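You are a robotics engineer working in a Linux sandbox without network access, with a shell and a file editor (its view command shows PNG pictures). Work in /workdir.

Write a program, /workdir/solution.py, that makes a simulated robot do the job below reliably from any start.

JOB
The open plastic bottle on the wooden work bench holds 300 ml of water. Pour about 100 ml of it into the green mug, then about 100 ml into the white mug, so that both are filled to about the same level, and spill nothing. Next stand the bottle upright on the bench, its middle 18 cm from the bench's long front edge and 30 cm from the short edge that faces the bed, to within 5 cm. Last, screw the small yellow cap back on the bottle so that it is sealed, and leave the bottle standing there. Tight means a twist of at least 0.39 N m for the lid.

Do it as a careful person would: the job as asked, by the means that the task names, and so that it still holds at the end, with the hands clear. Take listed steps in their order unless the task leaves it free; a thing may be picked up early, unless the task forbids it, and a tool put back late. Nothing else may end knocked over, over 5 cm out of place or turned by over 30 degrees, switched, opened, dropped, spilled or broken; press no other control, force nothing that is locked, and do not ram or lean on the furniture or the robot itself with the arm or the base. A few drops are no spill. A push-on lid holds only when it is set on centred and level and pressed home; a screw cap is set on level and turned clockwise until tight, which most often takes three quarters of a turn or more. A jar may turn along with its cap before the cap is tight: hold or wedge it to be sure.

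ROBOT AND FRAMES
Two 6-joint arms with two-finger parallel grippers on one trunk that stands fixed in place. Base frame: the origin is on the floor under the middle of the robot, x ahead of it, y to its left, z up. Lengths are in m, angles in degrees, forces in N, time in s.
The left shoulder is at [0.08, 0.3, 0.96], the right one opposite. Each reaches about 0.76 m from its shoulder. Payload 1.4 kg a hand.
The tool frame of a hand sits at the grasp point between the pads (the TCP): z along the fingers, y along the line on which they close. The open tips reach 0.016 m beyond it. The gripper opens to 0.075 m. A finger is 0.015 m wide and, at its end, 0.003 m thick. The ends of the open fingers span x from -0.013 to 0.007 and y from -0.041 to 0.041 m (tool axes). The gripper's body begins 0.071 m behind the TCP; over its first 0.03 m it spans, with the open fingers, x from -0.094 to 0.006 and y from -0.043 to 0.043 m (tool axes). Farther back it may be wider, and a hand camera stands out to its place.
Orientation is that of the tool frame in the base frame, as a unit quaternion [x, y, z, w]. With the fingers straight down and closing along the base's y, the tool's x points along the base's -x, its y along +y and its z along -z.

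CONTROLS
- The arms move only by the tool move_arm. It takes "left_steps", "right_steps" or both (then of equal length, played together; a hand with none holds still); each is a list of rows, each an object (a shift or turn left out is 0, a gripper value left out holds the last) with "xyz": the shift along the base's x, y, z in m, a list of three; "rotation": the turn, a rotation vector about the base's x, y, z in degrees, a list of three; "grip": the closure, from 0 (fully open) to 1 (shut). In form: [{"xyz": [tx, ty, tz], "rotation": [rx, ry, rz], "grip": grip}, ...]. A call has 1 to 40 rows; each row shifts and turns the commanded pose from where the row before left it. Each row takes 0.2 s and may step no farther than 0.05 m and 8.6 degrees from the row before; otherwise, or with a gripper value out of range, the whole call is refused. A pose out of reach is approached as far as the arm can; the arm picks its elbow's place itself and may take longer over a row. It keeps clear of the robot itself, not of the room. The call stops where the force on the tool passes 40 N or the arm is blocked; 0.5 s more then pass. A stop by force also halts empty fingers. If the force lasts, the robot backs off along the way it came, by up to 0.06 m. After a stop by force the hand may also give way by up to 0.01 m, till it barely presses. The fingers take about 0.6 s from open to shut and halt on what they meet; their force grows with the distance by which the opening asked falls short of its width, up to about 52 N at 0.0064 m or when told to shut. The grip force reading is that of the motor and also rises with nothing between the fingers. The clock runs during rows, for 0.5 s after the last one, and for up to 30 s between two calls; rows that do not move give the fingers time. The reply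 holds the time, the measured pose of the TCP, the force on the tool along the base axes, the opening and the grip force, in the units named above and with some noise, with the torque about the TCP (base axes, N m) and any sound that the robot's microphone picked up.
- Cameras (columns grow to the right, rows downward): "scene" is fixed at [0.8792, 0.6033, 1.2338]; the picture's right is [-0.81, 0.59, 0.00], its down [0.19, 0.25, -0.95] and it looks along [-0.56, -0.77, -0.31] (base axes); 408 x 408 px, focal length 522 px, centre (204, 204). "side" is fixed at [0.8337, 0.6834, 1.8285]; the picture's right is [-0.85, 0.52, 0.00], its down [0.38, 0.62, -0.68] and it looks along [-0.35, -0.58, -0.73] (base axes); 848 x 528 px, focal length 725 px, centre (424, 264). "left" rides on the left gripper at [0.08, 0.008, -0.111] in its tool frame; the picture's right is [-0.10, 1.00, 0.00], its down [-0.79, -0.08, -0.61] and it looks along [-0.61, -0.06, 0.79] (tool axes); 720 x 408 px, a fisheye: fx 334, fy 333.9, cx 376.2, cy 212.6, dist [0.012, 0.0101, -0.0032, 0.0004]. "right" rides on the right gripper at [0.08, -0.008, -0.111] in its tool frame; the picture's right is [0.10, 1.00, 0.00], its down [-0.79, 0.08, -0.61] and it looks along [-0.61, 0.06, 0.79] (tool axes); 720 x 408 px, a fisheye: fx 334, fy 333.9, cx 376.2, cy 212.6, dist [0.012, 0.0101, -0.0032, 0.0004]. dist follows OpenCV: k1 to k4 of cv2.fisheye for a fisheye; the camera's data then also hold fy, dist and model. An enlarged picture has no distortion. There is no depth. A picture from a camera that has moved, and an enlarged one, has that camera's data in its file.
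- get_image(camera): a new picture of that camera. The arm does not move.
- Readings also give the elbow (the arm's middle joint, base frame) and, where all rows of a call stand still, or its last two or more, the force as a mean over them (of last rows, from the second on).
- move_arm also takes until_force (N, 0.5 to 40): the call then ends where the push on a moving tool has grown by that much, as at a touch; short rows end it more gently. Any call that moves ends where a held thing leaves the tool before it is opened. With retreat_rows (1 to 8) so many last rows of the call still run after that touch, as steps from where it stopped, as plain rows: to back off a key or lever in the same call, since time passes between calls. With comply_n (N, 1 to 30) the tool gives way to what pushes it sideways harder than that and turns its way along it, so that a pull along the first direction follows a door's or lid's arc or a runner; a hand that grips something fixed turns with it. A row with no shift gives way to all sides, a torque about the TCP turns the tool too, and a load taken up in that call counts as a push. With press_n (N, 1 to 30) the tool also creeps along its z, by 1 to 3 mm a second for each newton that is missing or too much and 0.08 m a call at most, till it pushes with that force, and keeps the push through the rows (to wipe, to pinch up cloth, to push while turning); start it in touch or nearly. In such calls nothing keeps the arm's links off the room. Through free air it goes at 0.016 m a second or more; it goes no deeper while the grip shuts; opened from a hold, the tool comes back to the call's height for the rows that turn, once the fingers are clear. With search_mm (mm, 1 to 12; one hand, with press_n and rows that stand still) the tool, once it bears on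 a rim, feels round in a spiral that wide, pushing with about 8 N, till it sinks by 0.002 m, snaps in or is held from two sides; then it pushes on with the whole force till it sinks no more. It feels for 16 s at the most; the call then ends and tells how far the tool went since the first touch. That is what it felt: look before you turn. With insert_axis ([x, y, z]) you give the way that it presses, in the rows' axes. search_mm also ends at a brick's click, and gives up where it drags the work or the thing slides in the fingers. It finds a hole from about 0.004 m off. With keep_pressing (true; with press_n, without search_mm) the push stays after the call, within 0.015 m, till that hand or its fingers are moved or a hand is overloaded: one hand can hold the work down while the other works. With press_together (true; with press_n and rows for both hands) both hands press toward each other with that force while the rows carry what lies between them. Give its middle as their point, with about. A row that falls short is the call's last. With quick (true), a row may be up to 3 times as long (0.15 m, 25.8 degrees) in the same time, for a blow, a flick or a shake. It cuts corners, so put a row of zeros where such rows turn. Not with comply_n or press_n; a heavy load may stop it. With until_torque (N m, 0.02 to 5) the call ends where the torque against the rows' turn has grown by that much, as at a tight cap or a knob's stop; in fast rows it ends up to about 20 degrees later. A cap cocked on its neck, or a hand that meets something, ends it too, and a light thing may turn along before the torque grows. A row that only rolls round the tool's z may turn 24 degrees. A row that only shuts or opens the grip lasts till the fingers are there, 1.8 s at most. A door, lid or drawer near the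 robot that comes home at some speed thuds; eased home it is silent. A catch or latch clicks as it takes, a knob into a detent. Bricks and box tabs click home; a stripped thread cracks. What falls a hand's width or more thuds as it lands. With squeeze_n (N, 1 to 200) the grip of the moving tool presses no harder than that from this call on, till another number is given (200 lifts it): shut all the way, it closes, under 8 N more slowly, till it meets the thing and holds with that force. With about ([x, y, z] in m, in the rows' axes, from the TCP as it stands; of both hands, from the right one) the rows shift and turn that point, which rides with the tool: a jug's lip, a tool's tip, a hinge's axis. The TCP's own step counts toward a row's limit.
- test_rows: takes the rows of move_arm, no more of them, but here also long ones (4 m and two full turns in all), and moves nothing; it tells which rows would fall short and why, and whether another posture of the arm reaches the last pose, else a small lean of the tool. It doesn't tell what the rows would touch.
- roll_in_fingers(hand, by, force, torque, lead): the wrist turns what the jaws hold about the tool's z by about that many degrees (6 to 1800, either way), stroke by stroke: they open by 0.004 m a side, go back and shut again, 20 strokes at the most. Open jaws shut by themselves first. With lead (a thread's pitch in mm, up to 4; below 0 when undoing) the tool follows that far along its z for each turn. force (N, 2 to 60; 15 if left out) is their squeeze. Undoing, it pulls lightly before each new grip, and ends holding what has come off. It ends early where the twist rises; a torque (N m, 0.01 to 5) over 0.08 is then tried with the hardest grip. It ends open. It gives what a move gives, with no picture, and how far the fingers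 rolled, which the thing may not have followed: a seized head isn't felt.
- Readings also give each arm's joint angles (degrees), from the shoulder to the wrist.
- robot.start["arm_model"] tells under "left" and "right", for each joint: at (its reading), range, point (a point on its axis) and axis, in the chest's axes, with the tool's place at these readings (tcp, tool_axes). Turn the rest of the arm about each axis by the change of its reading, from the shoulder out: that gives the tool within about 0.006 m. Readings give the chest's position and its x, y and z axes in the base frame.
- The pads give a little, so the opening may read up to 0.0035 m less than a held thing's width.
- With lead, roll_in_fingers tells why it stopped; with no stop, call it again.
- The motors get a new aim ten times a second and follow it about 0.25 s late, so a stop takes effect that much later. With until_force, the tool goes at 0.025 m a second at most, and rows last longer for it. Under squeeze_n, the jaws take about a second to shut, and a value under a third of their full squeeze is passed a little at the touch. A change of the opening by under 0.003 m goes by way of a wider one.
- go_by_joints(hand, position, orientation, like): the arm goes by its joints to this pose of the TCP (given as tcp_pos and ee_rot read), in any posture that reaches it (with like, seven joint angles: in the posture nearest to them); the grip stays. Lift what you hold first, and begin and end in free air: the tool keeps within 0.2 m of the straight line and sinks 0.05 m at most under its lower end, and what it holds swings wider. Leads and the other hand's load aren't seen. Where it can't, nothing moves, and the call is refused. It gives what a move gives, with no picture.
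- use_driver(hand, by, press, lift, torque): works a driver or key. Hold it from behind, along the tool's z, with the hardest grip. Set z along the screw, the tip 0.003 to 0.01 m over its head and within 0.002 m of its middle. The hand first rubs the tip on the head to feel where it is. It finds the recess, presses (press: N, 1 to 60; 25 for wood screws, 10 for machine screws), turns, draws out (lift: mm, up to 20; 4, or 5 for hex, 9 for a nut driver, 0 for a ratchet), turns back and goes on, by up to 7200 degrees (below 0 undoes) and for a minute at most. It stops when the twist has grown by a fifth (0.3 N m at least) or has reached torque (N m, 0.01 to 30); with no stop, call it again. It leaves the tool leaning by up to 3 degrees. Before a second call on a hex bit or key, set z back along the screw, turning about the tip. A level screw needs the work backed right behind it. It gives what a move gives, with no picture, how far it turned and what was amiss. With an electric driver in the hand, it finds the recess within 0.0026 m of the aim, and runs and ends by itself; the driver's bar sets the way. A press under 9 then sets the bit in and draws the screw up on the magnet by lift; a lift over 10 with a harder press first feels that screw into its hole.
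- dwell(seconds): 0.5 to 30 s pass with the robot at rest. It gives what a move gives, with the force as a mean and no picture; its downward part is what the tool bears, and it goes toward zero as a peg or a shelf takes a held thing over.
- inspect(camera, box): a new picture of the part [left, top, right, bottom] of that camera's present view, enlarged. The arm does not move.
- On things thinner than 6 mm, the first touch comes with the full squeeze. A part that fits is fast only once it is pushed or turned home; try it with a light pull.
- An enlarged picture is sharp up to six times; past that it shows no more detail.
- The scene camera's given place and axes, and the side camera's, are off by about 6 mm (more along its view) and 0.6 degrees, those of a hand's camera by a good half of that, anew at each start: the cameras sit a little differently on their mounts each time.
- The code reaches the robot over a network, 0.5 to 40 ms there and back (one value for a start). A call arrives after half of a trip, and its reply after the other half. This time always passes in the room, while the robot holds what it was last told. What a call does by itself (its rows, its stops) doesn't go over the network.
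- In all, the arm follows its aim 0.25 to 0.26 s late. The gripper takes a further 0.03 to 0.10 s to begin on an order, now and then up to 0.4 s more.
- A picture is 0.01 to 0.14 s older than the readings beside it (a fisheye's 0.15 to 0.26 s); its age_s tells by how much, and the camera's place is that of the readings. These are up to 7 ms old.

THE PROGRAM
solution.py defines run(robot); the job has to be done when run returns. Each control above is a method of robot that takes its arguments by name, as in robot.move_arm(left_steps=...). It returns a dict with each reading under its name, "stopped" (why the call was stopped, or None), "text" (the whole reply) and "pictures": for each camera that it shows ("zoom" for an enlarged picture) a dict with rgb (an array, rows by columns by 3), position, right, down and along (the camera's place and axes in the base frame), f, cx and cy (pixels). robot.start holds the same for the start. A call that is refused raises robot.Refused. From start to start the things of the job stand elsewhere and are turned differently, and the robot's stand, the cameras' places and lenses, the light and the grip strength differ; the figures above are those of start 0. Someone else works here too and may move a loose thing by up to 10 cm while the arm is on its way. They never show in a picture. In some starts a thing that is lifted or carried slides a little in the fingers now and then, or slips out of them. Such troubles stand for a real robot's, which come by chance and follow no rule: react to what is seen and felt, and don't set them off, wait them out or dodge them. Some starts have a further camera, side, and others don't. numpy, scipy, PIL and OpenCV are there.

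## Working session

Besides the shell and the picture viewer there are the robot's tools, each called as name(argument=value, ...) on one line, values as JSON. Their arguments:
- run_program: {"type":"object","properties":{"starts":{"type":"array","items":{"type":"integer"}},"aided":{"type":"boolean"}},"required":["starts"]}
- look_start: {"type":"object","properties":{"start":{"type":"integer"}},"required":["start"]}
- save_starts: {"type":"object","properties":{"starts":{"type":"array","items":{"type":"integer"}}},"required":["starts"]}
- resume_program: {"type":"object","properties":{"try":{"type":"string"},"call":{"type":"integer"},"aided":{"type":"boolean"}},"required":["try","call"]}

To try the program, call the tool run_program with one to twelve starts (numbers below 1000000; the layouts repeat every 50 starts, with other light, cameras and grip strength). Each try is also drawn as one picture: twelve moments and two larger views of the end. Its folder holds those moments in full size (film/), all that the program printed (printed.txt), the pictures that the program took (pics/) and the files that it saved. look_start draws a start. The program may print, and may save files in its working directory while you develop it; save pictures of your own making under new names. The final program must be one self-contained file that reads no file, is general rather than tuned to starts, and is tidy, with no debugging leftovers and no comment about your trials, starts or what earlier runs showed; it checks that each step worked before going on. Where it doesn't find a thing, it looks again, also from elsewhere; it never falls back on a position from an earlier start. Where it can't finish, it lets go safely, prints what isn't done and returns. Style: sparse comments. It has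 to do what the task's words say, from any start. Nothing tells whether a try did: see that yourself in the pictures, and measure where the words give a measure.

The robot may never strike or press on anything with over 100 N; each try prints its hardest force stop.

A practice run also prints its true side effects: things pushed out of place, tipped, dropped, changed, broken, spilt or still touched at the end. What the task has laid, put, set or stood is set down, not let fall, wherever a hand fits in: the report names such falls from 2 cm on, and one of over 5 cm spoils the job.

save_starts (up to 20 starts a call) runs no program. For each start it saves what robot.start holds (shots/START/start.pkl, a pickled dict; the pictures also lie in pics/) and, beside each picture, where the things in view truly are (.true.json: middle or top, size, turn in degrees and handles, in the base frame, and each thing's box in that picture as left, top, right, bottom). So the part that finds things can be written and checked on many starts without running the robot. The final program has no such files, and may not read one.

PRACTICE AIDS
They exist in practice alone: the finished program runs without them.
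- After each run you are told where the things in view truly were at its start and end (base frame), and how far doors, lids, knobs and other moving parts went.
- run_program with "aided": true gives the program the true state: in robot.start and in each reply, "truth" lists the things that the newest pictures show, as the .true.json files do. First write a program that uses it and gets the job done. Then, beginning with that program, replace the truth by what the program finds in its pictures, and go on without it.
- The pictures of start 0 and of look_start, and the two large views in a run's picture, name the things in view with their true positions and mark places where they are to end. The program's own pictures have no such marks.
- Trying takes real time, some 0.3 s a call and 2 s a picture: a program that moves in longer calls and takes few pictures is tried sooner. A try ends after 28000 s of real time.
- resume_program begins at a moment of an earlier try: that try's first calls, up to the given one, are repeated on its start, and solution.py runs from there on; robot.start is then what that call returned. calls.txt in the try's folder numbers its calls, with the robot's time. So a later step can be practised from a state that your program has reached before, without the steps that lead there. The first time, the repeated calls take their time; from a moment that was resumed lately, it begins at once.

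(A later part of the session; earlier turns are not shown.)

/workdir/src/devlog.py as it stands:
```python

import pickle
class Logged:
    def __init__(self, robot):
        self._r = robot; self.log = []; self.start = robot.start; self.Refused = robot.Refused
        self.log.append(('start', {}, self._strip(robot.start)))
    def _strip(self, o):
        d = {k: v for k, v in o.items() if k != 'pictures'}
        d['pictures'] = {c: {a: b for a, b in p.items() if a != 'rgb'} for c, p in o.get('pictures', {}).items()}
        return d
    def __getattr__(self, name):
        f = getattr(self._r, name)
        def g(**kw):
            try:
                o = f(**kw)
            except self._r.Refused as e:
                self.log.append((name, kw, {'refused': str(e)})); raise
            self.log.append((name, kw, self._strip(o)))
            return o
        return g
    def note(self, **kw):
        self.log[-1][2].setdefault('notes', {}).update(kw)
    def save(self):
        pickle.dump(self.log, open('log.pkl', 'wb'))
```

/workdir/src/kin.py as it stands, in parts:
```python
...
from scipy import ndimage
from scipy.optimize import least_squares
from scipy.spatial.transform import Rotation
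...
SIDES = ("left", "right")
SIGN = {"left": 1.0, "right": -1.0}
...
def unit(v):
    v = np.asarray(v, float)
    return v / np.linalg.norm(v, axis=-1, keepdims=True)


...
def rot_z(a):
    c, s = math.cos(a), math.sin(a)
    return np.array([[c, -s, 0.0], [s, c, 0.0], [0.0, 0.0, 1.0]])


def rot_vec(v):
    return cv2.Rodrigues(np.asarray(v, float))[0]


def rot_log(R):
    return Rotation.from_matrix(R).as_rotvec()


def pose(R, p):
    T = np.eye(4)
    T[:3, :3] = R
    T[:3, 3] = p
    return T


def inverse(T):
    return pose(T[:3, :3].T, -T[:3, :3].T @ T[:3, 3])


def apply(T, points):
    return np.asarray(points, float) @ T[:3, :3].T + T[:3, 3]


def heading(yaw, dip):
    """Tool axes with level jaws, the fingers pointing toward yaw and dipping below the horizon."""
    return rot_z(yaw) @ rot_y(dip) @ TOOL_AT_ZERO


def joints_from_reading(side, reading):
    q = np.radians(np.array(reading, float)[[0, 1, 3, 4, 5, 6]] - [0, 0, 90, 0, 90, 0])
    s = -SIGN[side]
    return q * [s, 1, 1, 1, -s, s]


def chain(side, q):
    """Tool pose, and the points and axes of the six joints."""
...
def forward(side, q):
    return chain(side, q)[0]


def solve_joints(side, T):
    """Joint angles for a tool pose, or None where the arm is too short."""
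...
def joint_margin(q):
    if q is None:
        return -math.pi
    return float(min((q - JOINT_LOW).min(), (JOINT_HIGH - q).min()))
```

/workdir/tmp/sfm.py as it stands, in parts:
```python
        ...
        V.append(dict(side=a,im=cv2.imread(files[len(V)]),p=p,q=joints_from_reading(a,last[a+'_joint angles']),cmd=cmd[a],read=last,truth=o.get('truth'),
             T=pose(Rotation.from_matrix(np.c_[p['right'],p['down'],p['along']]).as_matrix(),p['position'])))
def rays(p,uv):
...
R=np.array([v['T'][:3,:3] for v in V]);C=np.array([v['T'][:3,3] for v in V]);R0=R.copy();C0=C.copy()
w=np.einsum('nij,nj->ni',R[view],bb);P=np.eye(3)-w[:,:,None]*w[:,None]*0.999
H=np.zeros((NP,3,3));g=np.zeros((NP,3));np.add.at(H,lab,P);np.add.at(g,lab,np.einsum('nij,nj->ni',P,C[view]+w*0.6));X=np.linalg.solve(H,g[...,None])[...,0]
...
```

```bash
cd /workdir; export OMP_NUM_THREADS=1 OPENBLAS_NUM_THREADS=1; (python3 tmp/sfm.py runs/005_start0 | grep med &  python3 tmp/sfm.py runs/005_start9 | grep med; wait); cat > tmp/fit.py <<'E'
import sys;sys.path.insert(0,'src')
from kin import *
import pickle
np.set_printoptions(precision=2,suppress=True,linewidth=190)
def twist(ax,pt,c): return np.r_[ax,np.cross(ax,c-pt)]
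def cols(v):
    a=v['side'];F,P,A=chain(a,v['q']);c=v['T'][:3,3];q=v['q'];d={}
    dg=math.pi/180
    for i in range(3):
        e=np.eye(3)[i]
        d[f'camR{i}']=np.r_[F[:3,i],0,0,0]*dg;d[f'camT{i}']=np.r_[0,0,0,F[:3,i]]*1e-3
        d[f'baseR{i}']=twist(e,P[0],c)*dg;d[f'baseT{i}']=np.r_[0,0,0,e]*1e-3
    d['scale']=np.r_[0,0,0,c-P[0]]*0.01
    m=[(1.2,(P[1]+P[2])/2),(1.0,(P[2]+P[3])/2),(0.45,(P[3]+P[4])/2),(0.4,P[4]),(0.7,P[4]+0.07*A[5])]
    qc=solve_joints(a,v['cmd'])
    for j in range(6):
        t=twist(A[j],P[j],c)
        d[f'off{j}']=t*dg;d[f'gain{j}']=t*q[j]*0.01
        d[f'sin{j}']=t*np.sin(q[j])*dg;d[f'cos{j}']=t*(np.cos(q[j])-1)*dg
        d[f'lag{j}']=t*(q[j]-qc[j])
        d[f'grav{j}']=t*dg*sum(np.cross(p-P[j],[0,0,-9.81*w])@A[j] for w,p in m[max(j-1,0):])
        if j>0:
            n=unit(np.cross(A[j],A[j-1])) if j not in (2,3) else unit(P[j]-P[j-1])
            d[f'twist{j}']=twist(n,P[j],c)*dg
            if j in (2,3): d[f'twistb{j}']=twist(np.cross(n,A[j]),P[j],c)*dg
    return d
for run in sys.argv[1:]:
  V=pickle.load(open(run+'/sfm.pkl','rb'))[0]
  for a in SIDES:
    W=[v for v in V if v['side']==a and v['n']>80]
    sg=np.r_[[math.radians(0.1)]*3,[0.001]*3]
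    y=np.array([np.r_[rot_log(v['S'][:3,:3]@v['T'][:3,:3].T),(v['S']-v['T'])[:3,3]] for v in W])/sg
    Cc=[cols(v) for v in W]
    for model in (['cam','baseT','off'],['cam','base','off','scale'],['cam','base','off','scale','gain'],['cam','base','off','scale','grav'],['cam','base','off','scale','lag'],['cam','base','off','scale','twist'],['cam','base','off','scale','twist','gain','grav','lag']):
        K=[k for k in Cc[0] if any(k.startswith(m) for m in model)]
        K.sort()
        A=np.array([[c[k]/sg for k in K] for c in Cc]).transpose(0,2,1).reshape(-1,len(K))
        x=np.linalg.solve(A.T@A+np.eye(len(K))*0.1,A.T@y.ravel());r=(y.ravel()-A@x).reshape(-1,6)
        print(run[-6:],a[0],model[3:],'rms deg',round(r[:,:3].std()*0.1,3),'mm',round(r[:,3:].std(),2))
        if len(model) in (4,8):
            print('    ',*[f"{g}{np.array([v for k,v in zip(K,x) if k[:-1]==g])}" for g in sorted({k[:-1] for k in K})])
E
python3 tmp/fit.py runs/005_start*
```

```text
med px 0.7571335425555848 inl 0.5999664823194235
med px 0.7750091116641404 inl 0.5992327072835547
start0 l [] rms deg 0.165 mm 0.73
start0 l ['scale'] rms deg 0.1 mm 0.65
     baseR[0.06 0.67 0.07] baseT[ 0.86 -0.84  0.29] camR[-0.04  0.04 -0.25] camT[-0.41 -0.08  0.36] off[ 0.07 -0.07 -0.01  1.62  1.32 -0.27] scal[0.83]
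start0 l ['scale', 'gain'] rms deg 0.081 mm 0.62
start0 l ['scale', 'grav'] rms deg 0.086 mm 0.62
start0 l ['scale', 'lag'] rms deg 0.071 mm 0.61
start0 l ['scale', 'twist'] rms deg 0.096 mm 0.66
start0 l ['scale', 'twist', 'gain', 'grav', 'lag'] rms deg 0.048 mm 0.58
     baseR[0.08 0.25 0.11] baseT[ 1.6  -0.71  0.47] camR[ 0.03  0.08 -0.31] camT[-0.58 -0.06  1.07] gain[-0.01  1.   -0.1  -0.31  0.66  0.08] grav[ 0.   -0.04  0.01  0.16  1.88  0.  ] lag[0.39 0.08 0.12 0.14 0.09 0.21] off[ 0.11  0.25  0.12  1.65  1.12 -0.26] scal[0.83] twist[-0.01  0.01  0.06  0.08 -0.14] twistb[-0.11  0.01]
start0 r [] rms deg 0.138 mm 0.7
start0 r ['scale'] rms deg 0.097 mm 0.6
     baseR[-0.12  0.76  0.08] baseT[-9.14 -0.89 -0.54] camR[ 0.09  0.01 -1.33] camT[ 1.66  0.11 -0.91] off[ 0.08 -0.29 -0.45 -1.9   0.95 -0.89] scal[0.08]
start0 r ['scale', 'gain'] rms deg 0.076 mm 0.49
start0 r ['scale', 'grav'] rms deg 0.081 mm 0.51
start0 r ['scale', 'lag'] rms deg 0.075 mm 0.58
start0 r ['scale', 'twist'] rms deg 0.093 mm 0.62
start0 r ['scale', 'twist', 'gain', 'grav', 'lag'] rms deg 0.046 mm 0.44
     baseR[0.03 0.45 0.11] baseT[-8.37  0.48  0.85] camR[ 0.08  0.15 -1.23] camT[ 2.57  0.09 -0.68] gain[-0.33  0.16  0.66 -0.17 -0.01 -0.08] grav[ 0.    0.09 -0.19  0.39  0.81  0.  ] lag[0.53 0.06 0.08 0.1  0.14 0.14] off[ 0.11 -0.5   0.82 -2.27  1.29 -1.01] scal[-0.07] twist[-0.25 -0.14  0.03  0.15 -0.01] twistb[-0.12  0.06]
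start7 l [] rms deg 0.371 mm 1.27
start7 l ['scale'] rms deg 0.112 mm 0.73
     baseR[ 0.49 -1.82 -0.11] baseT[ 1.71  1.64 -1.74] camR[-0.34 -0.23  0.43] camT[-2.98  0.11  6.6 ] off[-0.11  0.62 -0.1   1.67  1.06  1.28] scal[0.41]
start7 l ['scale', 'gain'] rms deg 0.092 mm 0.71
start7 l ['scale', 'grav'] rms deg 0.099 mm 0.74
start7 l ['scale', 'lag'] rms deg 0.083 mm 0.63
start7 l ['scale', 'twist'] rms deg 0.107 mm 0.74
start7 l ['scale', 'twist', 'gain', 'grav', 'lag'] rms deg 0.056 mm 0.61
     baseR[ 0.48 -2.26 -0.08] baseT[ 2.55  1.13 -2.26] camR[-0.24 -0.19  0.44] camT[-3.37  0.13  6.8 ] gain[-0.07 -0.91 -0.38 -0.83  0.05  0.05] grav[ 0.    0.08 -0.04 -0.12  1.19 -0.  ] lag[0.45 0.08 0.18 0.2  0.14 0.11] off[-0.08  0.24  0.39  2.19  0.66  1.32] scal[0.49] twist[ 0.28  0.08  0.03  0.01 -0.09] twistb[ 0.06 -0.14]
start7 r [] rms deg 0.202 mm 0.75
start7 r ['scale'] rms deg 0.088 mm 0.59
     baseR[ 0.15 -1.39  0.13] baseT[ 4.8   2.62 -5.37] camR[-0.   -0.11 -0.23] camT[-1.64 -0.87  1.45] off[ 0.13  0.31  0.13  2.94 -1.22 -2.26] scal[0.5]
start7 r ['scale', 'gain'] rms deg 0.072 mm 0.55
start7 r ['scale', 'grav'] rms deg 0.078 mm 0.56
start7 r ['scale', 'lag'] rms deg 0.077 mm 0.53
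start7 r ['scale', 'twist'] rms deg 0.081 mm 0.58
start7 r ['scale', 'twist', 'gain', 'grav', 'lag'] rms deg 0.051 mm 0.44
     baseR[ 0.2  -1.78  0.07] baseT[ 4.47  3.79 -3.2 ] camR[-0.04  0.06 -0.14] camT[-1.37 -0.9   2.06] gain[-0.38 -1.52  0.05  0.14 -0.33  0.08] grav[ 0.    0.16 -0.04  0.44  0.4  -0.  ] lag[0.42 0.08 0.08 0.05 0.19 0.09] off[ 0.07 -0.34  0.86  2.1  -1.11 -2.24] scal[0.45] twist[-0.08  0.01  0.08  0.25  0.03] twistb[-0.23  0.2 ]
start9 l [] rms deg 0.272 mm 1.5
start9 l ['scale'] rms deg 0.105 mm 0.79
     baseR[ 0.29  1.26 -0.33] baseT[-0.58  2.41  7.22] camR[-0.06  0.01 -1.7 ] camT[ 3.48  1.36 -7.44] off[-0.33  0.43 -0.25 -2.3  -1.62  0.51] scal[-2.08]
start9 l ['scale', 'gain'] rms deg 0.091 mm 0.78
start9 l ['scale', 'grav'] rms deg 0.097 mm 0.79
start9 l ['scale', 'lag'] rms deg 0.083 mm 0.82
start9 l ['scale', 'twist'] rms deg 0.104 mm 0.79
start9 l ['scale', 'twist', 'gain', 'grav', 'lag'] rms deg 0.068 mm 0.78
     baseR[ 0.32  0.98 -0.35] baseT[-0.13  1.91  5.02] camR[-0.09  0.02 -1.72] camT[ 3.65  1.43 -8.04] gain[-0.52 -0.65 -0.48 -0.9   0.83 -0.17] grav[ 0.    0.04 -0.04 -0.04  2.13  0.  ] lag[0.39 0.06 0.09 0.16 0.05 0.1 ] off[-0.35  0.33 -0.01 -1.56 -1.76  0.58] scal[-1.62] twist[ 0.06  0.05 -0.01 -0.06  0.17] twistb[ 0.1  -0.02]
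start9 r [] rms deg 0.136 mm 1.22
start9 r ['scale'] rms deg 0.091 mm 0.62
     baseR[ 0.31  0.98 -0.49] baseT[-2.3   8.59  4.75] camR[-0.14 -0.23  1.43] camT[-0.17 -1.98 -3.87] off[-0.49  0.4   0.55 -1.   -0.51 -2.42] scal[-1.81]
start9 r ['scale', 'gain'] rms deg 0.074 mm 0.58
start9 r ['scale', 'grav'] rms deg 0.073 mm 0.58
start9 r ['scale', 'lag'] rms deg 0.072 mm 0.53
start9 r ['scale', 'twist'] rms deg 0.089 mm 0.63
start9 r ['scale', 'twist', 'gain', 'grav', 'lag'] rms deg 0.049 mm 0.48
     baseR[ 0.39  0.76 -0.37] baseT[-2.29  9.37  4.59] camR[-0.18 -0.13  1.48] camT[-0.34 -2.01 -3.38] gain[-0.11  1.76 -0.34 -0.25 -0.46 -0.02] grav[ 0.   -0.1   0.15  0.35 -0.42  0.  ] lag[0.44 0.06 0.1  0.11 0.23 0.09] off[-0.37  0.88 -0.03 -1.07 -0.51 -2.54] scal[-1.47] twist[ 0.04 -0.06 -0.06  0.11  0.06] twistb[-0.15 -0.06]
```

```bash
cd /workdir; python3 - <<'E'
s=open('tmp/fit.py').read()
s=s[:s.index('for run in')]
s=s.replace("d[f'baseR{i}']=twist(e,P[0],c)","d[f'baseR{i}']=twist(e,np.array([0.06,0,0.96]),c)").replace("d['scale']=np.r_[0,0,0,c-P[0]]","d['baseS0']=np.r_[0,0,0,c-[0.06,0,0.96]]")
s=s.replace("        d[f'lag{j}']=t*(q[j]-qc[j])","""        d[f'lag{j}']=t*(q[j]-qc[j])
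        tq=np.array(v['read'][a+'_wrist_torque'])@A[j]+np.cross(F[:3,3]-P[j],v['read'][a+'_ft_force'])@A[j]
        d[f'tq{j}']=t*dg*tq
        d[f'dir{j}']=t*dg*np.tanh((q[j]-v['qp'][j])/0.03)""")
s+='''
for run in sys.argv[1:]:
    V=pickle.load(open(run+'/sfm.pkl','rb'))[0]
    for k,v in enumerate(V): v['qp']=V[k-2]['q'] if k>1 else np.radians([0,16,-17,82,0,0])
    W=[v for v in V if v['n']>80]
    sg=np.r_[[math.radians(0.1)]*3,[0.001]*3]
    y=np.array([np.r_[rot_log(v['S'][:3,:3]@v['T'][:3,:3].T),(v['S']-v['T'])[:3,3]] for v in W])/sg
    Cc=[{(k if k.startswith('base') else k[:-1]+v['side'][0].upper()+k[-1]):x for k,x in cols(v).items()} for v in W]
    for extra in ([],['grav'],['dir'],['tq'],['lag'],['dir','grav'],['dir','gain'],['dir','grav','gain','tq','twist']):
        model=['cam','base','off']+extra
        K=sorted(k for k in {**Cc[0],**Cc[1]} if any(k.startswith(m) for m in model))
        A=np.array([[c.get(k,0)/sg for k in K] for c in Cc]).transpose(0,2,1).reshape(-1,len(K))
        H=A.T@A+np.eye(len(K))*0.02
        x=np.linalg.solve(H,A.T@y.ravel());r=(y.ravel()-A@x).reshape(-1,6)
        print(run[-6:],extra,'rms deg',round(r[:,:3].std()*0.1,3),'mm',round(r[:,3:].std(),2))
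        if extra in (['dir','grav'],):
            print('    ',*[f"{g}{np.array([v for k,v in zip(K,x) if k[:-1]==g])}" for g in sorted({k[:-1] for k in K})])
'''
open('tmp/fit2.py','w').write(s)
E
python3 tmp/fit2.py runs/005_start*
```

```text
start0 [] rms deg 0.099 mm 0.67
start0 ['grav'] rms deg 0.086 mm 0.59
start0 ['dir'] rms deg 0.07 mm 0.6
start0 ['tq'] rms deg 0.092 mm 0.64
start0 ['lag'] rms deg 0.073 mm 0.65
start0 ['dir', 'grav'] rms deg 0.04 mm 0.5
     baseR[ 0.08  0.29 -1.24] baseS[0.23] baseT[-4.28 -0.84  2.73] camRL[-0.    0.07 -0.25] camRR[ 0.08  0.19 -1.32] camTL[ 0.06 -0.21  0.42] camTR[1.18 0.15 1.66] dirL[-0.13 -0.03 -0.02 -0.01 -0.05 -0.04] dirR[-0.15 -0.05 -0.05 -0.03 -0.03 -0.04] gravL[ 0.    0.05 -0.    0.39  0.91  0.  ] gravR[ 0.    0.07 -0.01  0.57  1.39  0.  ] offL[ 1.31 -0.04  0.44  0.94  1.29 -0.35] offR[ 1.42 -0.33  0.08 -2.73  1.09 -0.95]
start0 ['dir', 'gain'] rms deg 0.044 mm 0.52
start0 ['dir', 'grav', 'gain', 'tq', 'twist'] rms deg 0.038 mm 0.46
start7 [] rms deg 0.108 mm 0.77
start7 ['grav'] rms deg 0.095 mm 0.71
start7 ['dir'] rms deg 0.074 mm 0.67
start7 ['tq'] rms deg 0.103 mm 0.74
start7 ['lag'] rms deg 0.088 mm 0.69
start7 ['dir', 'grav'] rms deg 0.053 mm 0.61
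     baseR[ 0.46 -2.07  0.37] baseS[-0.18] baseT[ 4.44  2.45 -1.66] camRL[-0.31 -0.22  0.56] camRR[-0.06  0.09 -0.37] camTL[-2.59  0.1   6.87] camTR[-0.93 -0.68  2.27] dirL[-0.15 -0.02 -0.01 -0.01 -0.07 -0.02] dirR[-0.15 -0.04 -0.03 -0.04 -0.05 -0.02] gravL[0.   0.04 0.16 0.11 0.61 0.  ] gravR[ 0.    0.05  0.07  0.23  1.76 -0.  ] offL[-0.62  0.71 -0.81  1.34  1.06  1.16] offR[-0.05  0.77 -0.44  2.82 -1.14 -2.16]
start7 ['dir', 'gain'] rms deg 0.052 mm 0.6
start7 ['dir', 'grav', 'gain', 'tq', 'twist'] rms deg 0.044 mm 0.54
start9 [] rms deg 0.102 mm 0.76
start9 ['grav'] rms deg 0.089 mm 0.77
start9 ['dir'] rms deg 0.079 mm 0.73
start9 ['tq'] rms deg 0.097 mm 0.75
start9 ['lag'] rms deg 0.081 mm 0.72
start9 ['dir', 'grav'] rms deg 0.062 mm 0.74
     baseR[0.35 0.91 0.15] baseS[-1.51] baseT[-1.1   7.1   5.33] camRL[-0.04  0.02 -1.63] camRR[-0.11 -0.14  1.7 ] camTL[ 2.88  1.61 -6.29] camTR[ 1.   -1.91 -6.67] dirL[-0.13  0.   -0.03 -0.02 -0.05 -0.03] dirR[-0.09 -0.03 -0.06 -0.04 -0.05 -0.05] gravL[ 0.    0.01  0.12  0.06  0.79 -0.  ] gravR[ 0.    0.05 -0.03  0.48  0.54  0.  ] offL[-0.79  0.48 -0.61 -2.41 -1.73  0.45] offR[-1.27 -0.13  1.23 -1.54 -0.33 -2.84]
start9 ['dir', 'gain'] rms deg 0.058 mm 0.7
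start9 ['dir', 'grav', 'gain', 'tq', 'twist'] rms deg 0.053 mm 0.62
```

```bash
cd /workdir; cat > tmp/t2.py <<'E'
import sys;sys.path.insert(0,'src')
from kin import *
import pickle
np.set_printoptions(precision=2,suppress=True,linewidth=170)
for r in (0,7,9):
  L=pickle.load(open(f'runs/005_start{r}/log.pkl','rb'))
  for a in SIDES:
    s=L[0][2];c=pose(Rotation.from_quat(s[a+'_ee_rot']).as_matrix(),s[a+'_tcp_pos']);qp=solve_joints(a,c);E=[];D=[];Q=[]
    for n,kw,o in L:
        if n!='move_arm': continue
        for row in kw[a+'_steps']:
            c=pose(rot_vec(np.radians(row.get('rotation',[0,0,0])))@c[:3,:3],c[:3,3]+row.get('xyz',[0,0,0]))
        if 'notes' in o:
            q=joints_from_reading(a,o[a+'_joint angles']);qc=solve_joints(a,c)
            E.append(np.degrees(q-qc));D.append(np.degrees(qc-qp));qp=qc;Q.append(q)
    E=np.array(E);D=np.array(D);out=[]
    for j in range(6):
        ok=abs(D[:,j])>3
        A=np.c_[np.ones(len(E)),np.sign(D[:,j])][ok];x=np.linalg.lstsq(A,E[ok,j])[0];out.append([*x,(E[ok,j]-A@x).std()])
    out=np.array(out);print(r,a[0],'mean',out[:,0],'dir',out[:,1],'sd',out[:,2])
E
python3 tmp/t2.py; python3 - <<'E'
import pickle,numpy as np,cv2
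V,X,n,C=pickle.load(open('/workdir/runs/005_start0/sfm.pkl','rb'))
X=X[n>=4];print(len(X),np.histogram(X[:,2],[-1,.3,.7,.75,.77,.79,.85,1,1.5,3]))
print(V[0]['truth'][0])
E
```

```text
0 l mean [-0.05 -0.02 -0.    0.12  0.14  0.02] dir [-0.11 -0.53 -0.44 -0.31 -0.32 -0.4 ] sd [0.15 0.23 0.27 0.29 0.17 0.2 ]
0 r mean [-0.1  -0.19  0.32 -0.14  0.07 -0.08] dir [-0.21 -0.41 -0.54 -0.42 -0.32 -0.31] sd [0.09 0.16 0.29 0.26 0.19 0.13]
7 l mean [ 0.01 -0.04  0.11 -0.   -0.01  0.13] dir [-0.22 -0.47 -0.32 -0.19 -0.41 -0.38] sd [0.09 0.23 0.2  0.18 0.15 0.19]
7 r mean [-0.08  0.07  0.09  0.08  0.09 -0.11] dir [-0.17 -0.46 -0.54 -0.37 -0.37 -0.31] sd [0.1  0.25 0.32 0.33 0.18 0.18]
9 l mean [ 0.01 -0.07  0.09 -0.01  0.05  0.08] dir [-0.18 -0.48 -0.41 -0.28 -0.39 -0.4 ] sd [0.12 0.19 0.32 0.27 0.17 0.14]
9 r mean [ 0.03 -0.07  0.27 -0.09 -0.09 -0.  ] dir [-0.24 -0.38 -0.44 -0.3  -0.41 -0.32] sd [0.14 0.24 0.32 0.24 0.15 0.15]
965 (array([  3,  38,  30, 268,  74, 179, 229,  92,  52]), array([-1.  ,  0.3 ,  0.7 ,  0.75,  0.77,  0.79,  0.85,  1.  ,  1.5 ,
        3.  ]))
{'name': 'water bottle', 'centre': [0.532, -0.08, 0.866], 'size': [0.064, 0.064, 0.213], 'yaw': -166.0, 'tilt': 0, 'foot_top_z': [0.76, 0.973]}
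```

```bash
cd /workdir; cat > tmp/design.py <<'E'
import sys;sys.path.insert(0,'src')
from kin import *
import pickle
np.set_printoptions(precision=2,suppress=True,linewidth=170)
rad=np.radians
V,X,n,C=pickle.load(open('runs/005_start0/sfm.pkl','rb'));X=X[n>=4]
CAM={v['side']:inverse(forward(v['side'],v['q']))@v['T'] for v in V[:2]}
print(CAM)
MASK={a:cv2.imread(f'tmp/mask_{a}.png',0)>0 for a in SIDES}
def vis(a,Tc,X):
    d=apply(inverse(Tc),X);r=np.hypot(d[:,0],d[:,1]);t=np.arctan2(r,d[:,2]);t=t*(1+0.012*t*t+0.01*t**4)
    u=(376+334*t*d[:,0]/r).astype(int);v=(212+334*t*d[:,1]/r).astype(int)
    ok=(u>8)&(u<712)&(v>8)&(v<400);ok[ok]=MASK[a][v[ok],u[ok]];return ok
def twist(ax,pt,c): return np.r_[ax,np.cross(ax,c-pt)]
dg=math.pi/180
def jac(a,q,cam=True):
    F,P,A=chain(a,q);c=(F@CAM[a])[:3,3] if cam else F[:3,3];J=np.zeros((6,31));o=7+12*(a=='right')
    for i in range(3):
        e=np.eye(3)[i];J[:,i]=twist(e,np.array([.5,0,.8]),c)*dg;J[3+i,3+i]=1e-3
        if cam: J[:3,o+6+i]=F[:3,i]*dg;J[3:,o+9+i]=F[:3,i]*1e-3
    J[3:,6]=(c-[.5,0,.8])*0.01
    for j in range(6): J[:,o+j]=twist(A[j],P[j],c)*dg
    return J
def skew(v):
    z=np.zeros(len(v));return np.stack([z,-v[:,2],v[:,1],v[:,2],z,-v[:,0],-v[:,1],v[:,0],z],1).reshape(-1,3,3)
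rng=np.random.default_rng(int(sys.argv[1]))
G=np.array([[x,y,z] for x in np.arange(0.23,0.76,0.05) for y in np.arange(-0.4,0.41,0.05) for z in (0.76,0.86)])
HP=np.array([[0,0.04,0.016],[0,-0.04,0.016],[-0.094,0.07,-0.06],[-0.094,-0.07,-0.06],[0.006,0.07,-0.06],[0.006,-0.07,-0.06],[0.1,0,-0.11],[-0.044,0,-0.2],[-0.12,0,-0.17]])
cand={a:[] for a in SIDES}
for a in SIDES:
    while len(cand[a])<1500:
        c=np.array([rng.uniform(0.12,0.65),SIGN[a]*rng.uniform(0.06,0.62),rng.uniform(1.04,1.36)])
        at=np.array([rng.uniform(0.4,0.85),rng.uniform(-0.25,0.45),0.76])
        d=at-c; yaw=math.atan2(d[1],d[0]); dip=math.atan2(-d[2],math.hypot(d[0],d[1]))
        R=rot_vec(unit(d)*rad(rng.uniform(-130,130)))@heading(yaw,dip+rad(27))
        q=solve_joints(a,pose(R,c-R@[0.08,0,-0.111]))
        if joint_margin(q)<0.09: continue
        q=rad(np.round(np.degrees(q)));T=forward(a,q);P=apply(T,HP)
        if P[:,2].min()<1.03 or (P[:,1]*SIGN[a]).min()<0.05 or P[:,0].max()>0.66: continue
        Tc=T@CAM[a];ok=vis(a,Tc,X)
        if ok.sum()<420: continue
        d=X[ok]-Tc[:3,3];D=np.linalg.norm(d,axis=1);u=d/D[:,None]
        Jp=np.concatenate([skew(u),-(np.eye(3)-u[:,:,None]*u[:,None])/D[:,None,None]],2).reshape(-1,6)*334/0.8
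        Cv=np.linalg.inv(Jp.T@Jp*0.12)+np.diag(np.r_[[rad(0.04)]*3,[3e-4]*3]**2)
        J=jac(a,q);cand[a].append((q,J.T@np.linalg.solve(Cv,J),vis(a,Tc,G)*np.minimum(1,0.55/np.linalg.norm(G-Tc[:3,3],axis=1))**2))
prior=np.diag(1/np.r_[[50]*7,np.tile([.7,.7,.7,2,2,2,.25,.25,.25,4,4,5],2)]**2)
Wm=np.zeros((31,31))
for a in SIDES:
    for y in (-0.2,0,0.2):
        yaw=math.atan2(y-0.3*SIGN[a],0.42)
        for R in (heading(yaw,rad(30)),heading(yaw,rad(15))@rot_z(1.5),heading(yaw,rad(15))@rot_z(-1.5)):
            J=jac(a,solve_joints(a,pose(R,[0.48,y,0.88])),False);Wm+=J[3:].T@J[3:]*1e6/18/3
            J[:,:7]=0;Wm+=J[:2].T@J[:2]/rad(0.15)**2/18/2
N=8
sel={a:list(rng.integers(0,1500,N)) for a in SIDES}
def cost(pr=False):
    H=prior+sum(cand[a][k][1] for a in SIDES for k in sel[a]);cov=sum(cand[a][k][2] for a in SIDES for k in sel[a]);Cc=np.linalg.inv(H)
    if pr: print(np.sqrt(np.diag(Cc)),np.sum(Cc*Wm),cov.min(),np.median(cov))
    dup=0
    for a in SIDES:
        Q=np.array([cand[a][k][0] for k in sel[a]]);dup+=np.exp(-((Q[:,None]-Q)**2).sum(2)/0.7**2).sum()-N
    return np.sum(Cc*Wm)+2*np.mean(np.maximum(0,7-cov)**2)+dup*0.1
best=cost(True)
for it in range(40000):
    a=SIDES[it%2];k=rng.integers(N);old=sel[a][k];sel[a][k]=rng.integers(1500);c=cost()
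    if c<best: best=c
    else: sel[a][k]=old
cost(True)
import itertools
for a in SIDES:
    Q=[rad([0,16,-17,82,0,0])]+[cand[a][k][0] for k in sel[a]];D=np.zeros((N+1,N+1))
    for i in range(N+1):
        for j in range(N+1):
            P=np.array([apply(forward(a,Q[i]+(Q[j]-Q[i])*t),HP) for t in np.linspace(0,1,15)])
            D[i,j]=np.abs(Q[i]-Q[j]).sum()+100*(P[...,2].min()<1.01 or (P[...,1]*SIGN[a]).min()<0.04 or P[...,0].max()>0.68)
    p=min(itertools.permutations(range(1,N+1)),key=lambda p:sum(D[i,j] for i,j in zip((0,)+p,p+(0,))))
    print(a,sum(D[i,j] for i,j in zip((0,)+p,p+(0,))),[np.degrees(Q[i]).round().astype(int).tolist() for i in p])
    print(np.array([(forward(a,Q[i])@CAM[a])[:3,2:].T.ravel() for i in p]))
E
time python3 tmp/design.py 0
```

```text
{'left': array([[-0.1 , -0.79, -0.61,  0.08],
       [ 0.99, -0.08, -0.06,  0.01],
       [-0.  , -0.61,  0.79, -0.11],
       [ 0.  ,  0.  ,  0.  ,  1.  ]]), 'right': array([[ 0.1 , -0.79, -0.61,  0.08],
       [ 1.  ,  0.08,  0.06, -0.01],
       [ 0.  , -0.61,  0.79, -0.11],
       [ 0.  ,  0.  ,  0.  ,  1.  ]])}
[0.04 0.04 0.11 0.59 1.1  0.88 0.14 0.1  0.12 0.28 0.2  0.03 0.25 0.04 0.04 0.25 0.59 0.69 1.13 0.11 0.11 0.24 0.17 0.04 0.25 0.03 0.03 0.25 0.47 0.61 0.78] 1.7403759304283644 1.6993297965597498 8.20646346432544
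[0.03 0.04 0.08 0.43 0.87 0.71 0.11 0.09 0.1  0.21 0.16 0.04 0.25 0.04 0.03 0.25 0.52 0.65 0.67 0.09 0.09 0.22 0.17 0.03 0.25 0.03 0.03 0.25 0.62 0.62 0.85] 1.5881204611772752 5.77274522321512 7.8905811145465155
left 30.50835532486088 [[-12, -26, 7, 82, 24, 24], [-75, -30, 6, 77, 48, 73], [-63, -72, 55, 38, 44, 110], [-24, -3, 17, 36, 36, 111], [29, 25, -42, 79, -31, 111], [40, -32, 21, 64, -21, 82], [40, -57, 48, 49, -59, -103], [-19, -10, 8, 69, -35, -18]]
[[ 0.85 -0.14 -0.51  0.14  0.36  1.19]
 [ 0.36 -0.61 -0.71  0.2   0.26  1.31]
 [ 0.49 -0.64 -0.59  0.18  0.32  1.2 ]
 [ 0.38 -0.15 -0.91  0.41  0.28  1.22]
 [ 0.37 -0.79 -0.48  0.44  0.59  1.19]
 [ 0.8  -0.44 -0.4   0.15  0.5   1.15]
 [ 0.74  0.15 -0.66  0.16  0.24  1.22]
 [ 0.68 -0.6  -0.43  0.18  0.2   1.15]]
right 26.179938779914945 [[59, -17, 9, 79, -34, 5], [51, -18, 22, 43, -57, -97], [97, -51, 30, 80, -71, -73], [-5, -57, 35, 60, -4, -75], [-16, 29, -42, 74, 18, -98], [-40, -1, 3, 63, 33, -102], [-12, -31, 21, 80, 41, -33], [-6, 4, 2, 81, 48, 37]]
[[ 0.78  0.45 -0.42  0.14 -0.23  1.15]
 [ 0.6   0.21 -0.77  0.28 -0.21  1.27]
 [ 0.48  0.59 -0.64  0.15 -0.3   1.27]
 [ 0.76  0.48 -0.43  0.13 -0.43  1.16]
 [ 0.37  0.74 -0.57  0.49 -0.53  1.17]
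 [ 0.57  0.72 -0.39  0.3  -0.59  1.12]
 [ 0.72  0.67 -0.16  0.13 -0.33  1.1 ]
 [ 0.6   0.31 -0.74  0.26 -0.23  1.19]]
real	0m9.482s
user	0m9.596s
sys	0m0.076s
```

```bash
cd /workdir; cat > src/arm.py <<'E'


JOINT_PLAY = np.radians([0.14, 0.03, 0.03, 0.03, 0.05, 0.04])
JOINT_SAG = np.radians([0.0, 0.04, 0.055, 0.3, 0.8, 0.3])
MODEL_PRIOR = np.r_[np.radians([0.7, 0.7, 0.7, 2.2, 2.2, 2.2, 0.25, 0.25, 0.25]), 0.004, 0.004, 0.006,
                    0.5 * JOINT_SAG[1:5]]


class Arm:
    """One arm: what its motors read, and a fitted model of where its hand truly is."""

    def __init__(self, side, start):
        self.side = side
        self.model = np.zeros(len(MODEL_PRIOR))
        self.load = (0.0, np.zeros(3))
        self.play = np.zeros(6)
        self.q = joints_from_reading(side, start[side + "_joint angles"])
        self.read(start)
        self.aim = self.q.copy()
        self.given_mount = inverse(forward(side, self.q)) @ camera_pose(start["pictures"][side])

    def read(self, reply, passed=()):
        side = self.side
        q = joints_from_reading(side, reply[side + "_joint angles"])
        T, points, axes = chain(side, q)
        J = np.cross(axes, T[:3, 3] - points).T
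        q = q + J.T @ np.linalg.solve(J @ J.T + 0.05 * np.eye(3), reply[side + "_tcp_pos"] - T[:3, 3])
        for step in [np.where(np.abs(p - q) > 0.02, p, np.nan) for p in passed] + [q]:
            step = np.where(np.isnan(step), self.q, step)
            self.play = np.clip(self.play - (step - self.q), -JOINT_PLAY, JOINT_PLAY)
            self.q = step
        self.opening = reply[side + "_grip_width"]
        self.squeeze = reply[side + "_grasp_force"]
        self.force = np.array(reply[side + "_ft_force"], float)
        self.torque = np.array(reply[side + "_wrist_torque"], float)

    def gravity_torque(self, q, load):
        T, P, axes = chain(self.side, q)
        masses = np.array([1.2, 1.0, 0.45, 0.4, 0.7, load[0]])
        centres = np.array([(P[1] + P[2]) / 2, (P[2] + P[3]) / 2, (P[3] + P[4]) / 2, P[4],
                            P[4] + 0.07 * axes[5], apply(T, load[1])])
        levers = np.array([masses[max(j - 1, 0):] @ (centres[max(j - 1, 0):] - P[j]) for j in range(6)])
        return 9.81 * (levers[:, 0] * axes[:, 1] - levers[:, 1] * axes[:, 0])

    def joint_error(self, q, load):
        sag = JOINT_SAG + np.r_[0, self.model[12:16], 0]
        return self.model[:6] + sag * self.gravity_torque(q, load)

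    @property
    def joints(self):
        return self.q + self.joint_error(self.q, self.load) + self.play

    @property
    def tool(self):
        return forward(self.side, self.joints)

    @property
    def mount_error(self):
        return pose(rot_vec(self.model[6:9]), self.model[9:12])

    @property
    def mount(self):
        return self.given_mount @ self.mount_error

    def motor_angles(self, joints):
        return joints - self.joint_error(joints - self.model[:6], self.load)

    def camera(self, picture):
        """True pose of the camera for a picture, and its derivative by the model's parameters."""
        joints = picture.q + self.joint_error(picture.q, picture.load) + picture.play
        tool, points, axes = chain(self.side, joints)
        T = tool @ inverse(forward(self.side, picture.q)) @ picture.given @ self.mount_error
        J = np.zeros((6, len(MODEL_PRIOR)))
        J[:, :6] = np.c_[axes, np.cross(axes, T[:3, 3] - points)].T
        J[:3, 6:9] = J[3:, 9:12] = T[:3, :3]
        J[:, 12:16] = J[:, 1:5] * self.gravity_torque(picture.q, picture.load)[1:5]
        return T, J
E
cat > src/pic.py <<'E'


def camera_pose(data):
    R = Rotation.from_matrix(np.c_[data["right"], data["down"], data["along"]]).as_matrix()
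    return pose(R, data["position"])


def box_corners(xs, ys, zs):
    return np.array([[x, y, z] for x in xs for y in ys for z in zs], float)


def hand_solids(opening):
    """Convex pieces of a gripper, as corner points in its tool frame."""
    half = opening / 2
    fingers = [np.r_[box_corners((-0.011, 0.006), (s * half, s * (half + 0.003)), (0.016,)),
                     box_corners((-0.08, 0.006), (s * half, s * (half + 0.03)), (-0.058, -0.071))] for s in (1, -1)]
    return fingers + [box_corners((-0.094, 0.006), (-half - 0.03, half + 0.03), (-0.066, -0.1))]


def sample(image, uv):
    shape = uv.shape[:-1]
    flat = np.ascontiguousarray(uv, np.float32).reshape(-1, 2)
    count = len(flat)
    flat = np.pad(flat, ((0, 1024 - count % 1024), (0, 0))).reshape(-1, 1024, 2)
    out = cv2.remap(image, flat, None, cv2.INTER_LINEAR, borderMode=cv2.BORDER_CONSTANT)
    return out.reshape((-1,) + image.shape[2:])[:count].reshape(shape + image.shape[2:])


class Picture:
    def __init__(self, data, arm, other):
        self.rgb = np.asarray(data["rgb"], np.uint8)
        self.focal = np.array([data["f"], data.get("fy", data["f"])], float)
        self.centre = np.array([data["cx"], data["cy"]], float) - 0.5
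        self.dist = data.get("dist")
        self.given = camera_pose(data)
        self.arm, self.other = arm, other
        self.q, self.play, self.load, self.opening = arm.q.copy(), arm.play.copy(), arm.load, arm.opening
        self.other_q, self.other_opening = other.q.copy(), other.opening
        self.T = arm.camera(self)[0]

    @property
    def eye(self):
        return self.T[:3, 3]

    @property
    def tool(self):
        return self.T @ inverse(self.arm.mount)

    def stretch(self, angle):
        return 1 + np.polyval(list(self.dist[::-1]) + [0], angle * angle)

    def project(self, points):
        d = (np.asarray(points) - self.eye) @ self.T[:3, :3]
        if self.dist is None:
            return d[..., :2] / np.maximum(d[..., 2:], 1e-4) * self.focal + self.centre
        r = np.hypot(d[..., 0], d[..., 1]) + 1e-12
        angle = np.minimum(np.arctan2(r, d[..., 2]), 2.0)
        return d[..., :2] * (angle * self.stretch(angle) / r)[..., None] * self.focal + self.centre

    def bearings(self, uv):
        xy = (np.asarray(uv, float) - self.centre) / self.focal
        r = np.linalg.norm(xy, axis=-1, keepdims=True) + 1e-12
        angle = np.arctan(r)
        if self.dist is not None:
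            for _ in range(8):
                angle = r / self.stretch(angle)
        return np.concatenate([xy / r * np.sin(angle), np.cos(angle)], -1)

    def rays(self, uv):
        return self.bearings(uv) @ self.T[:3, :3].T

    def on_level(self, uv, z):
        d = self.rays(uv)
        return self.eye + d * (z - self.eye[2]) / d[..., 2:]

    def paint(self, mask, corners, value=0):
        """Fill the outline of a convex solid."""
        t = np.linspace(0, 1, 5)[:, None, None, None]
        points = (corners[:, None] * t + corners[None] * (1 - t)).reshape(-1, 3)
        points = points[unit(points - self.eye) @ self.T[:3, 2] > 0.05]
        if len(points) > 2:
            uv = np.clip(self.project(points), -3000, 3000).round().astype(np.int32)
            cv2.fillConvexPoly(mask, cv2.convexHull(uv), value)

    def clear_view(self, margin=0.012):
        """1 where the picture shows the room rather than the robot."""
        rows, cols = self.rgb.shape[:2]
        mask = np.ones((rows, cols), np.uint8)
        if self.dist is not None:
            v, u = np.ogrid[:rows, :cols]
            mask[np.hypot(u - self.centre[0], v - self.centre[1]) > 1.1 * self.focal[0]] = 0
        for solid in hand_solids(self.opening):
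            self.paint(mask, apply(self.tool, solid))
        tool, points, _ = chain(self.other.side, self.other_q + self.other.model[:6])
        solids = hand_solids(self.other_opening) + [box_corners((-0.115, -0.012), (-0.035, 0.035), (-0.1, -0.21)),
                                                    box_corners((-0.02, 0.104), (-0.02, 0.02), (-0.103, -0.137))]
        for solid in solids:
            self.paint(mask, apply(tool, solid))
        ball = box_corners(*[(-0.033, 0.033)] * 3)
        for a, b in zip(points[1:4], points[2:5]):
            self.paint(mask, np.r_[a + ball, b + ball])
        size = 2 * int(margin * self.focal[0]) + 1
        mask = cv2.erode(mask, cv2.getStructuringElement(cv2.MORPH_ELLIPSE, (size, size)))
        mask[:2] = mask[-2:] = mask[:, :2] = mask[:, -2:] = 0
        return mask

    def find_features(self):
        sift = cv2.SIFT_create(1500, contrastThreshold=0.012, enable_precise_upscale=True)
        keys, marks = sift.detectAndCompute(cv2.cvtColor(self.rgb, cv2.COLOR_RGB2GRAY), self.clear_view(0.05))
        if marks is None:
            marks = np.zeros((0, 128), np.float32)
        self.spots = self.bearings(np.array([k.pt for k in keys]).reshape(-1, 2))
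        self.spot_noise = np.hypot(0.3, 0.08 * np.array([k.size for k in keys])) / self.focal[0]
        self.marks = np.sqrt(marks / np.maximum(marks.sum(1, keepdims=True), 1))


def cross_matrices(v):
    z = np.zeros(len(v))
    return np.stack([z, -v[:, 2], v[:, 1], v[:, 2], z, -v[:, 0], -v[:, 1], v[:, 0], z], 1).reshape(-1, 3, 3)


def sum_by(index, values, count):
    out = np.zeros((count,) + values.shape[1:])
    np.add.at(out, index, values)
    return out


def match_pair(a, b, slack):
    """Features of two pictures that look alike and whose rays meet to within an angle."""
    if min(len(a.marks), len(b.marks)) < 10:
        return np.zeros((2, 0), int)
    alike = a.marks @ b.marks.T
    ra, rb = a.spots @ a.T[:3, :3].T, b.spots @ b.T[:3, :3].T
    baseline = unit(b.eye - a.eye)
    off = np.abs(unit(np.cross(baseline, ra)) @ rb.T)
    alike[(off > max(slack, 0.05)) | ((ra @ baseline)[:, None] < rb @ baseline - slack)] = 0
    j = alike.argmax(1)
    i = np.arange(len(j))
    second, best = np.sqrt(np.maximum(2 - 2 * np.partition(alike, -2, axis=1)[:, -2:], 0)).T
    good = (alike.argmax(0)[j] == i) & (best < 0.8 * second) & (best < 0.45) & (off[i, j] < slack)
    i, j = i[good], j[good]
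    if slack > 0.05:
        if len(i) < 14:
            return np.zeros((2, 0), int)
        fit, agree = cv2.findEssentialMat(a.spots[i, :2] / a.spots[i, 2:], b.spots[j, :2] / b.spots[j, 2:],
                                          np.eye(3), cv2.USAC_MAGSAC, 0.999, 0.005)
        if fit is None or agree.sum() < 12:
            return np.zeros((2, 0), int)
        i, j = i[agree.ravel() > 0], j[agree.ravel() > 0]
    return np.array([i, j])


def link_tracks(pictures, slack):
    """Group matching features into tracks with at most one feature a picture."""
    first = np.cumsum([0] + [len(p.marks) for p in pictures])
    view = np.repeat(np.arange(len(pictures)), np.diff(first))
    pairs = np.concatenate([match_pair(a, b, slack) + [[first[m]], [first[n]]]
                            for m, a in enumerate(pictures) for n, b in enumerate(pictures[:m])], axis=1)
    marks = np.concatenate([p.marks for p in pictures])
    track = np.arange(len(view))
    members = {}
    for i, j in pairs.T[np.argsort(-(marks[pairs[0]] * marks[pairs[1]]).sum(1))]:
        one, two = (members.get(track[k], [k]) for k in (i, j))
        if not set(view[one]) & set(view[two]):
            members[track[i]] = one + two
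            track[two] = track[i]
    used = np.flatnonzero(np.bincount(track)[track] >= 3)
    return used, view[used], np.unique(track[used], return_inverse=True)[1]


class Landmarks:
    """Points of the room, fitted together with both arms' models to pictures from many postures."""

    def __init__(self, pictures, arms):
        for picture in pictures:
            picture.find_features()
        self.adjust(pictures, arms, 0.22, [60] * 3 + [30] * 3 + [15] * 3 + [8] * 3 + [4] * 3 + [2] * 4)
        self.adjust(pictures, arms, 0.008, [8] * 3 + [4] * 2 + [2] * 8)

    def adjust(self, pictures, arms, slack, schedule):
        used, view, track = link_tracks(pictures, slack)
        self.support = np.zeros(len(pictures))
        if len(used) < 100:
            return
        spots, noise, marks = (np.concatenate([getattr(p, name) for p in pictures])[used]
                               for name in ("spots", "spot_noise", "marks"))
        views, tracks, size = len(pictures), track.max() + 1, len(MODEL_PRIOR)
        T = np.array([p.T for p in pictures])
        rays = np.einsum("nij,nj->ni", T[view, :3, :3], spots)
        across = np.eye(3) - 0.999 * rays[:, :, None] * rays[:, None]
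        pull = across @ (T[view, :3, 3] + 0.6 * rays)[..., None]
        points = np.linalg.solve(sum_by(track, across, tracks), sum_by(track, pull, tracks))[..., 0]
        tie = 1 / np.repeat([math.radians(0.04), 0.0003], 3)
        for scale in schedule:
            rays = np.einsum("nij,nj->ni", T[view, :3, :3], spots)
            toward = points[track] - T[view, :3, 3]
            depth = np.linalg.norm(toward, axis=1)
            toward /= depth[:, None]
            miss = np.linalg.norm(toward - rays, axis=1) / noise
            weight = ((1 + (miss / scale) ** 2) ** (-1 if scale <= 2 else -0.5) / noise)[:, None, None]
            r = (toward - rays)[..., None] * weight
            Jp = (np.eye(3) - toward[:, :, None] * toward[:, None]) / depth[:, None, None] * weight
            Jc = np.concatenate([cross_matrices(rays) * weight, -Jp], 2)
            JpT, JcT = Jp.transpose(0, 2, 1), Jc.transpose(0, 2, 1)
            spread = np.linalg.inv(sum_by(track, JpT @ Jp, tracks) + 30 * np.eye(3))
            point_slope = sum_by(track, JpT @ r, tracks)
            mixed = sum_by(track * views + view, JcT @ Jp, tracks * views).reshape(tracks, -1, 3)
            reduced = mixed @ spread
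            n = 6 * views
            H = np.diag(np.r_[np.zeros(n), np.tile(MODEL_PRIOR, 2) ** -2])
            g = H @ np.r_[np.zeros(n), arms["left"].model, arms["right"].model]
            H[:n, :n] = block_diag(*sum_by(view, JcT @ Jc, views)) - np.tensordot(reduced, mixed, ([0, 2], [0, 2]))
            g[:n] = sum_by(view, JcT @ r, views).ravel() - (reduced @ point_slope).sum(0).ravel()
            for k, picture in enumerate(pictures):
                expected, slope = picture.arm.camera(picture)
                at = n + size * SIDES.index(picture.arm.side)
                J = np.zeros((6, len(g)))
                J[:, 6 * k:6 * k + 6] = np.diag(tie)
                J[:, at:at + size] = -slope * tie[:, None]
                H += J.T @ J
                g += J.T @ (tie * pose_difference(T[k], expected))
            step = -np.linalg.solve(H, g)
            points -= (spread @ (point_slope + (step[:n] @ mixed)[..., None]))[..., 0]
            T = np.array([shifted(t, s) for t, s in zip(T, step[:n].reshape(-1, 6))])
            for side, change in zip(SIDES, step[n:].reshape(2, -1)):
                arms[side].model += change
        for picture, t in zip(pictures, T):
            picture.T = t
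        good = miss < 3
        good &= (np.bincount(track, good) >= 3)[track] & (np.trace(spread, axis1=1, axis2=2)[track] < (0.01 * depth) ** 2)
        self.support = np.bincount(view[good], minlength=views)
        self.points, self.marks = points[track[good]], marks[good]
E
cat >> src/kin.py <<'E'


def pose_difference(A, B):
    return np.r_[rot_log(A[:3, :3] @ B[:3, :3].T), A[:3, 3] - B[:3, 3]]


def shifted(T, change):
    return pose(rot_vec(change[:3]) @ T[:3, :3], T[:3, 3] + change[3:])
E
sed -i 's/^from scipy.optimize/from scipy.linalg import block_diag\nfrom scipy.optimize/' src/kin.py
cat > tmp/exp2.py <<'E'

SURVEY = {
    "left": [[-12, -26, 7, 82, 24, 24], [-75, -30, 6, 77, 48, 73], [-63, -72, 55, 38, 44, 110], [-24, -3, 17, 36, 36, 111], [29, 25, -42, 79, -31, 111], [40, -32, 21, 64, -21, 82], [40, -57, 48, 49, -59, -103], [-19, -10, 8, 69, -35, -18]],
    "right": [[59, -17, 9, 79, -34, 5], [51, -18, 22, 43, -57, -97], [97, -51, 30, 80, -71, -73], [-5, -57, 35, 60, -4, -75], [-16, 29, -42, 74, 18, -98], [-40, -1, 3, 63, 33, -102], [-12, -31, 21, 80, 41, -33], [-6, 4, 2, 81, 48, 37]]}
def run(robot):
    robot=Logged(robot)
    try: main(robot)
    finally: robot.save()
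def main(robot):
    arms={a:Arm(a,robot.start) for a in SIDES}
    def go(tg):
        n=max(int(np.degrees(np.abs(q-arms[a].aim)).sum()/9)+1 for a,q in tg.items())
        R={}
        for a,q in tg.items():
            P=[forward(a,arms[a].aim+(q-arms[a].aim)*t) for t in np.linspace(0,1,n+1)]
            D=[pose_difference(B,A) for A,B in zip(P,P[1:])]
            R[a]=[{'xyz':d[3:].tolist(),'rotation':np.degrees(d[:3]).tolist()} for d in D]+[{}]*2
            arms[a].aim=q
        for k in range(0,n+2,40):
            o=robot.move_arm(**{a+'_steps':r[k:k+40] for a,r in R.items()})
            if o['stopped']: print(o['stopped'])
    go({a:np.radians([0,16,-17,82,0,0]) for a in SIDES})
    for a in SIDES: robot.get_image(camera=a)
    for k in range(8):
        go({a:np.radians(SURVEY[a][k]) for a in SIDES})
        for a in SIDES: robot.get_image(camera=a)
    robot.inspect(camera='left',box=[280,30,480,230])
E
cat src/kin.py src/arm.py src/pic.py src/devlog.py tmp/exp2.py > solution.py; python3 -c "
import pickle,solution as S
s=pickle.load(open('shots/0/start.pkl','rb'))
class R:
    start=s;Refused=Exception
    def move_arm(self,**k):
        import numpy as np
        for r in k.values():
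            assert max(np.linalg.norm(x.get('xyz',0)) for x in r)<0.05 and max(np.linalg.norm(x.get('rotation',0)) for x in r)<8.6
        return s
    def get_image(self,**k): return s
    inspect=get_image
S.main(R())"
```

```text
(no output)
```

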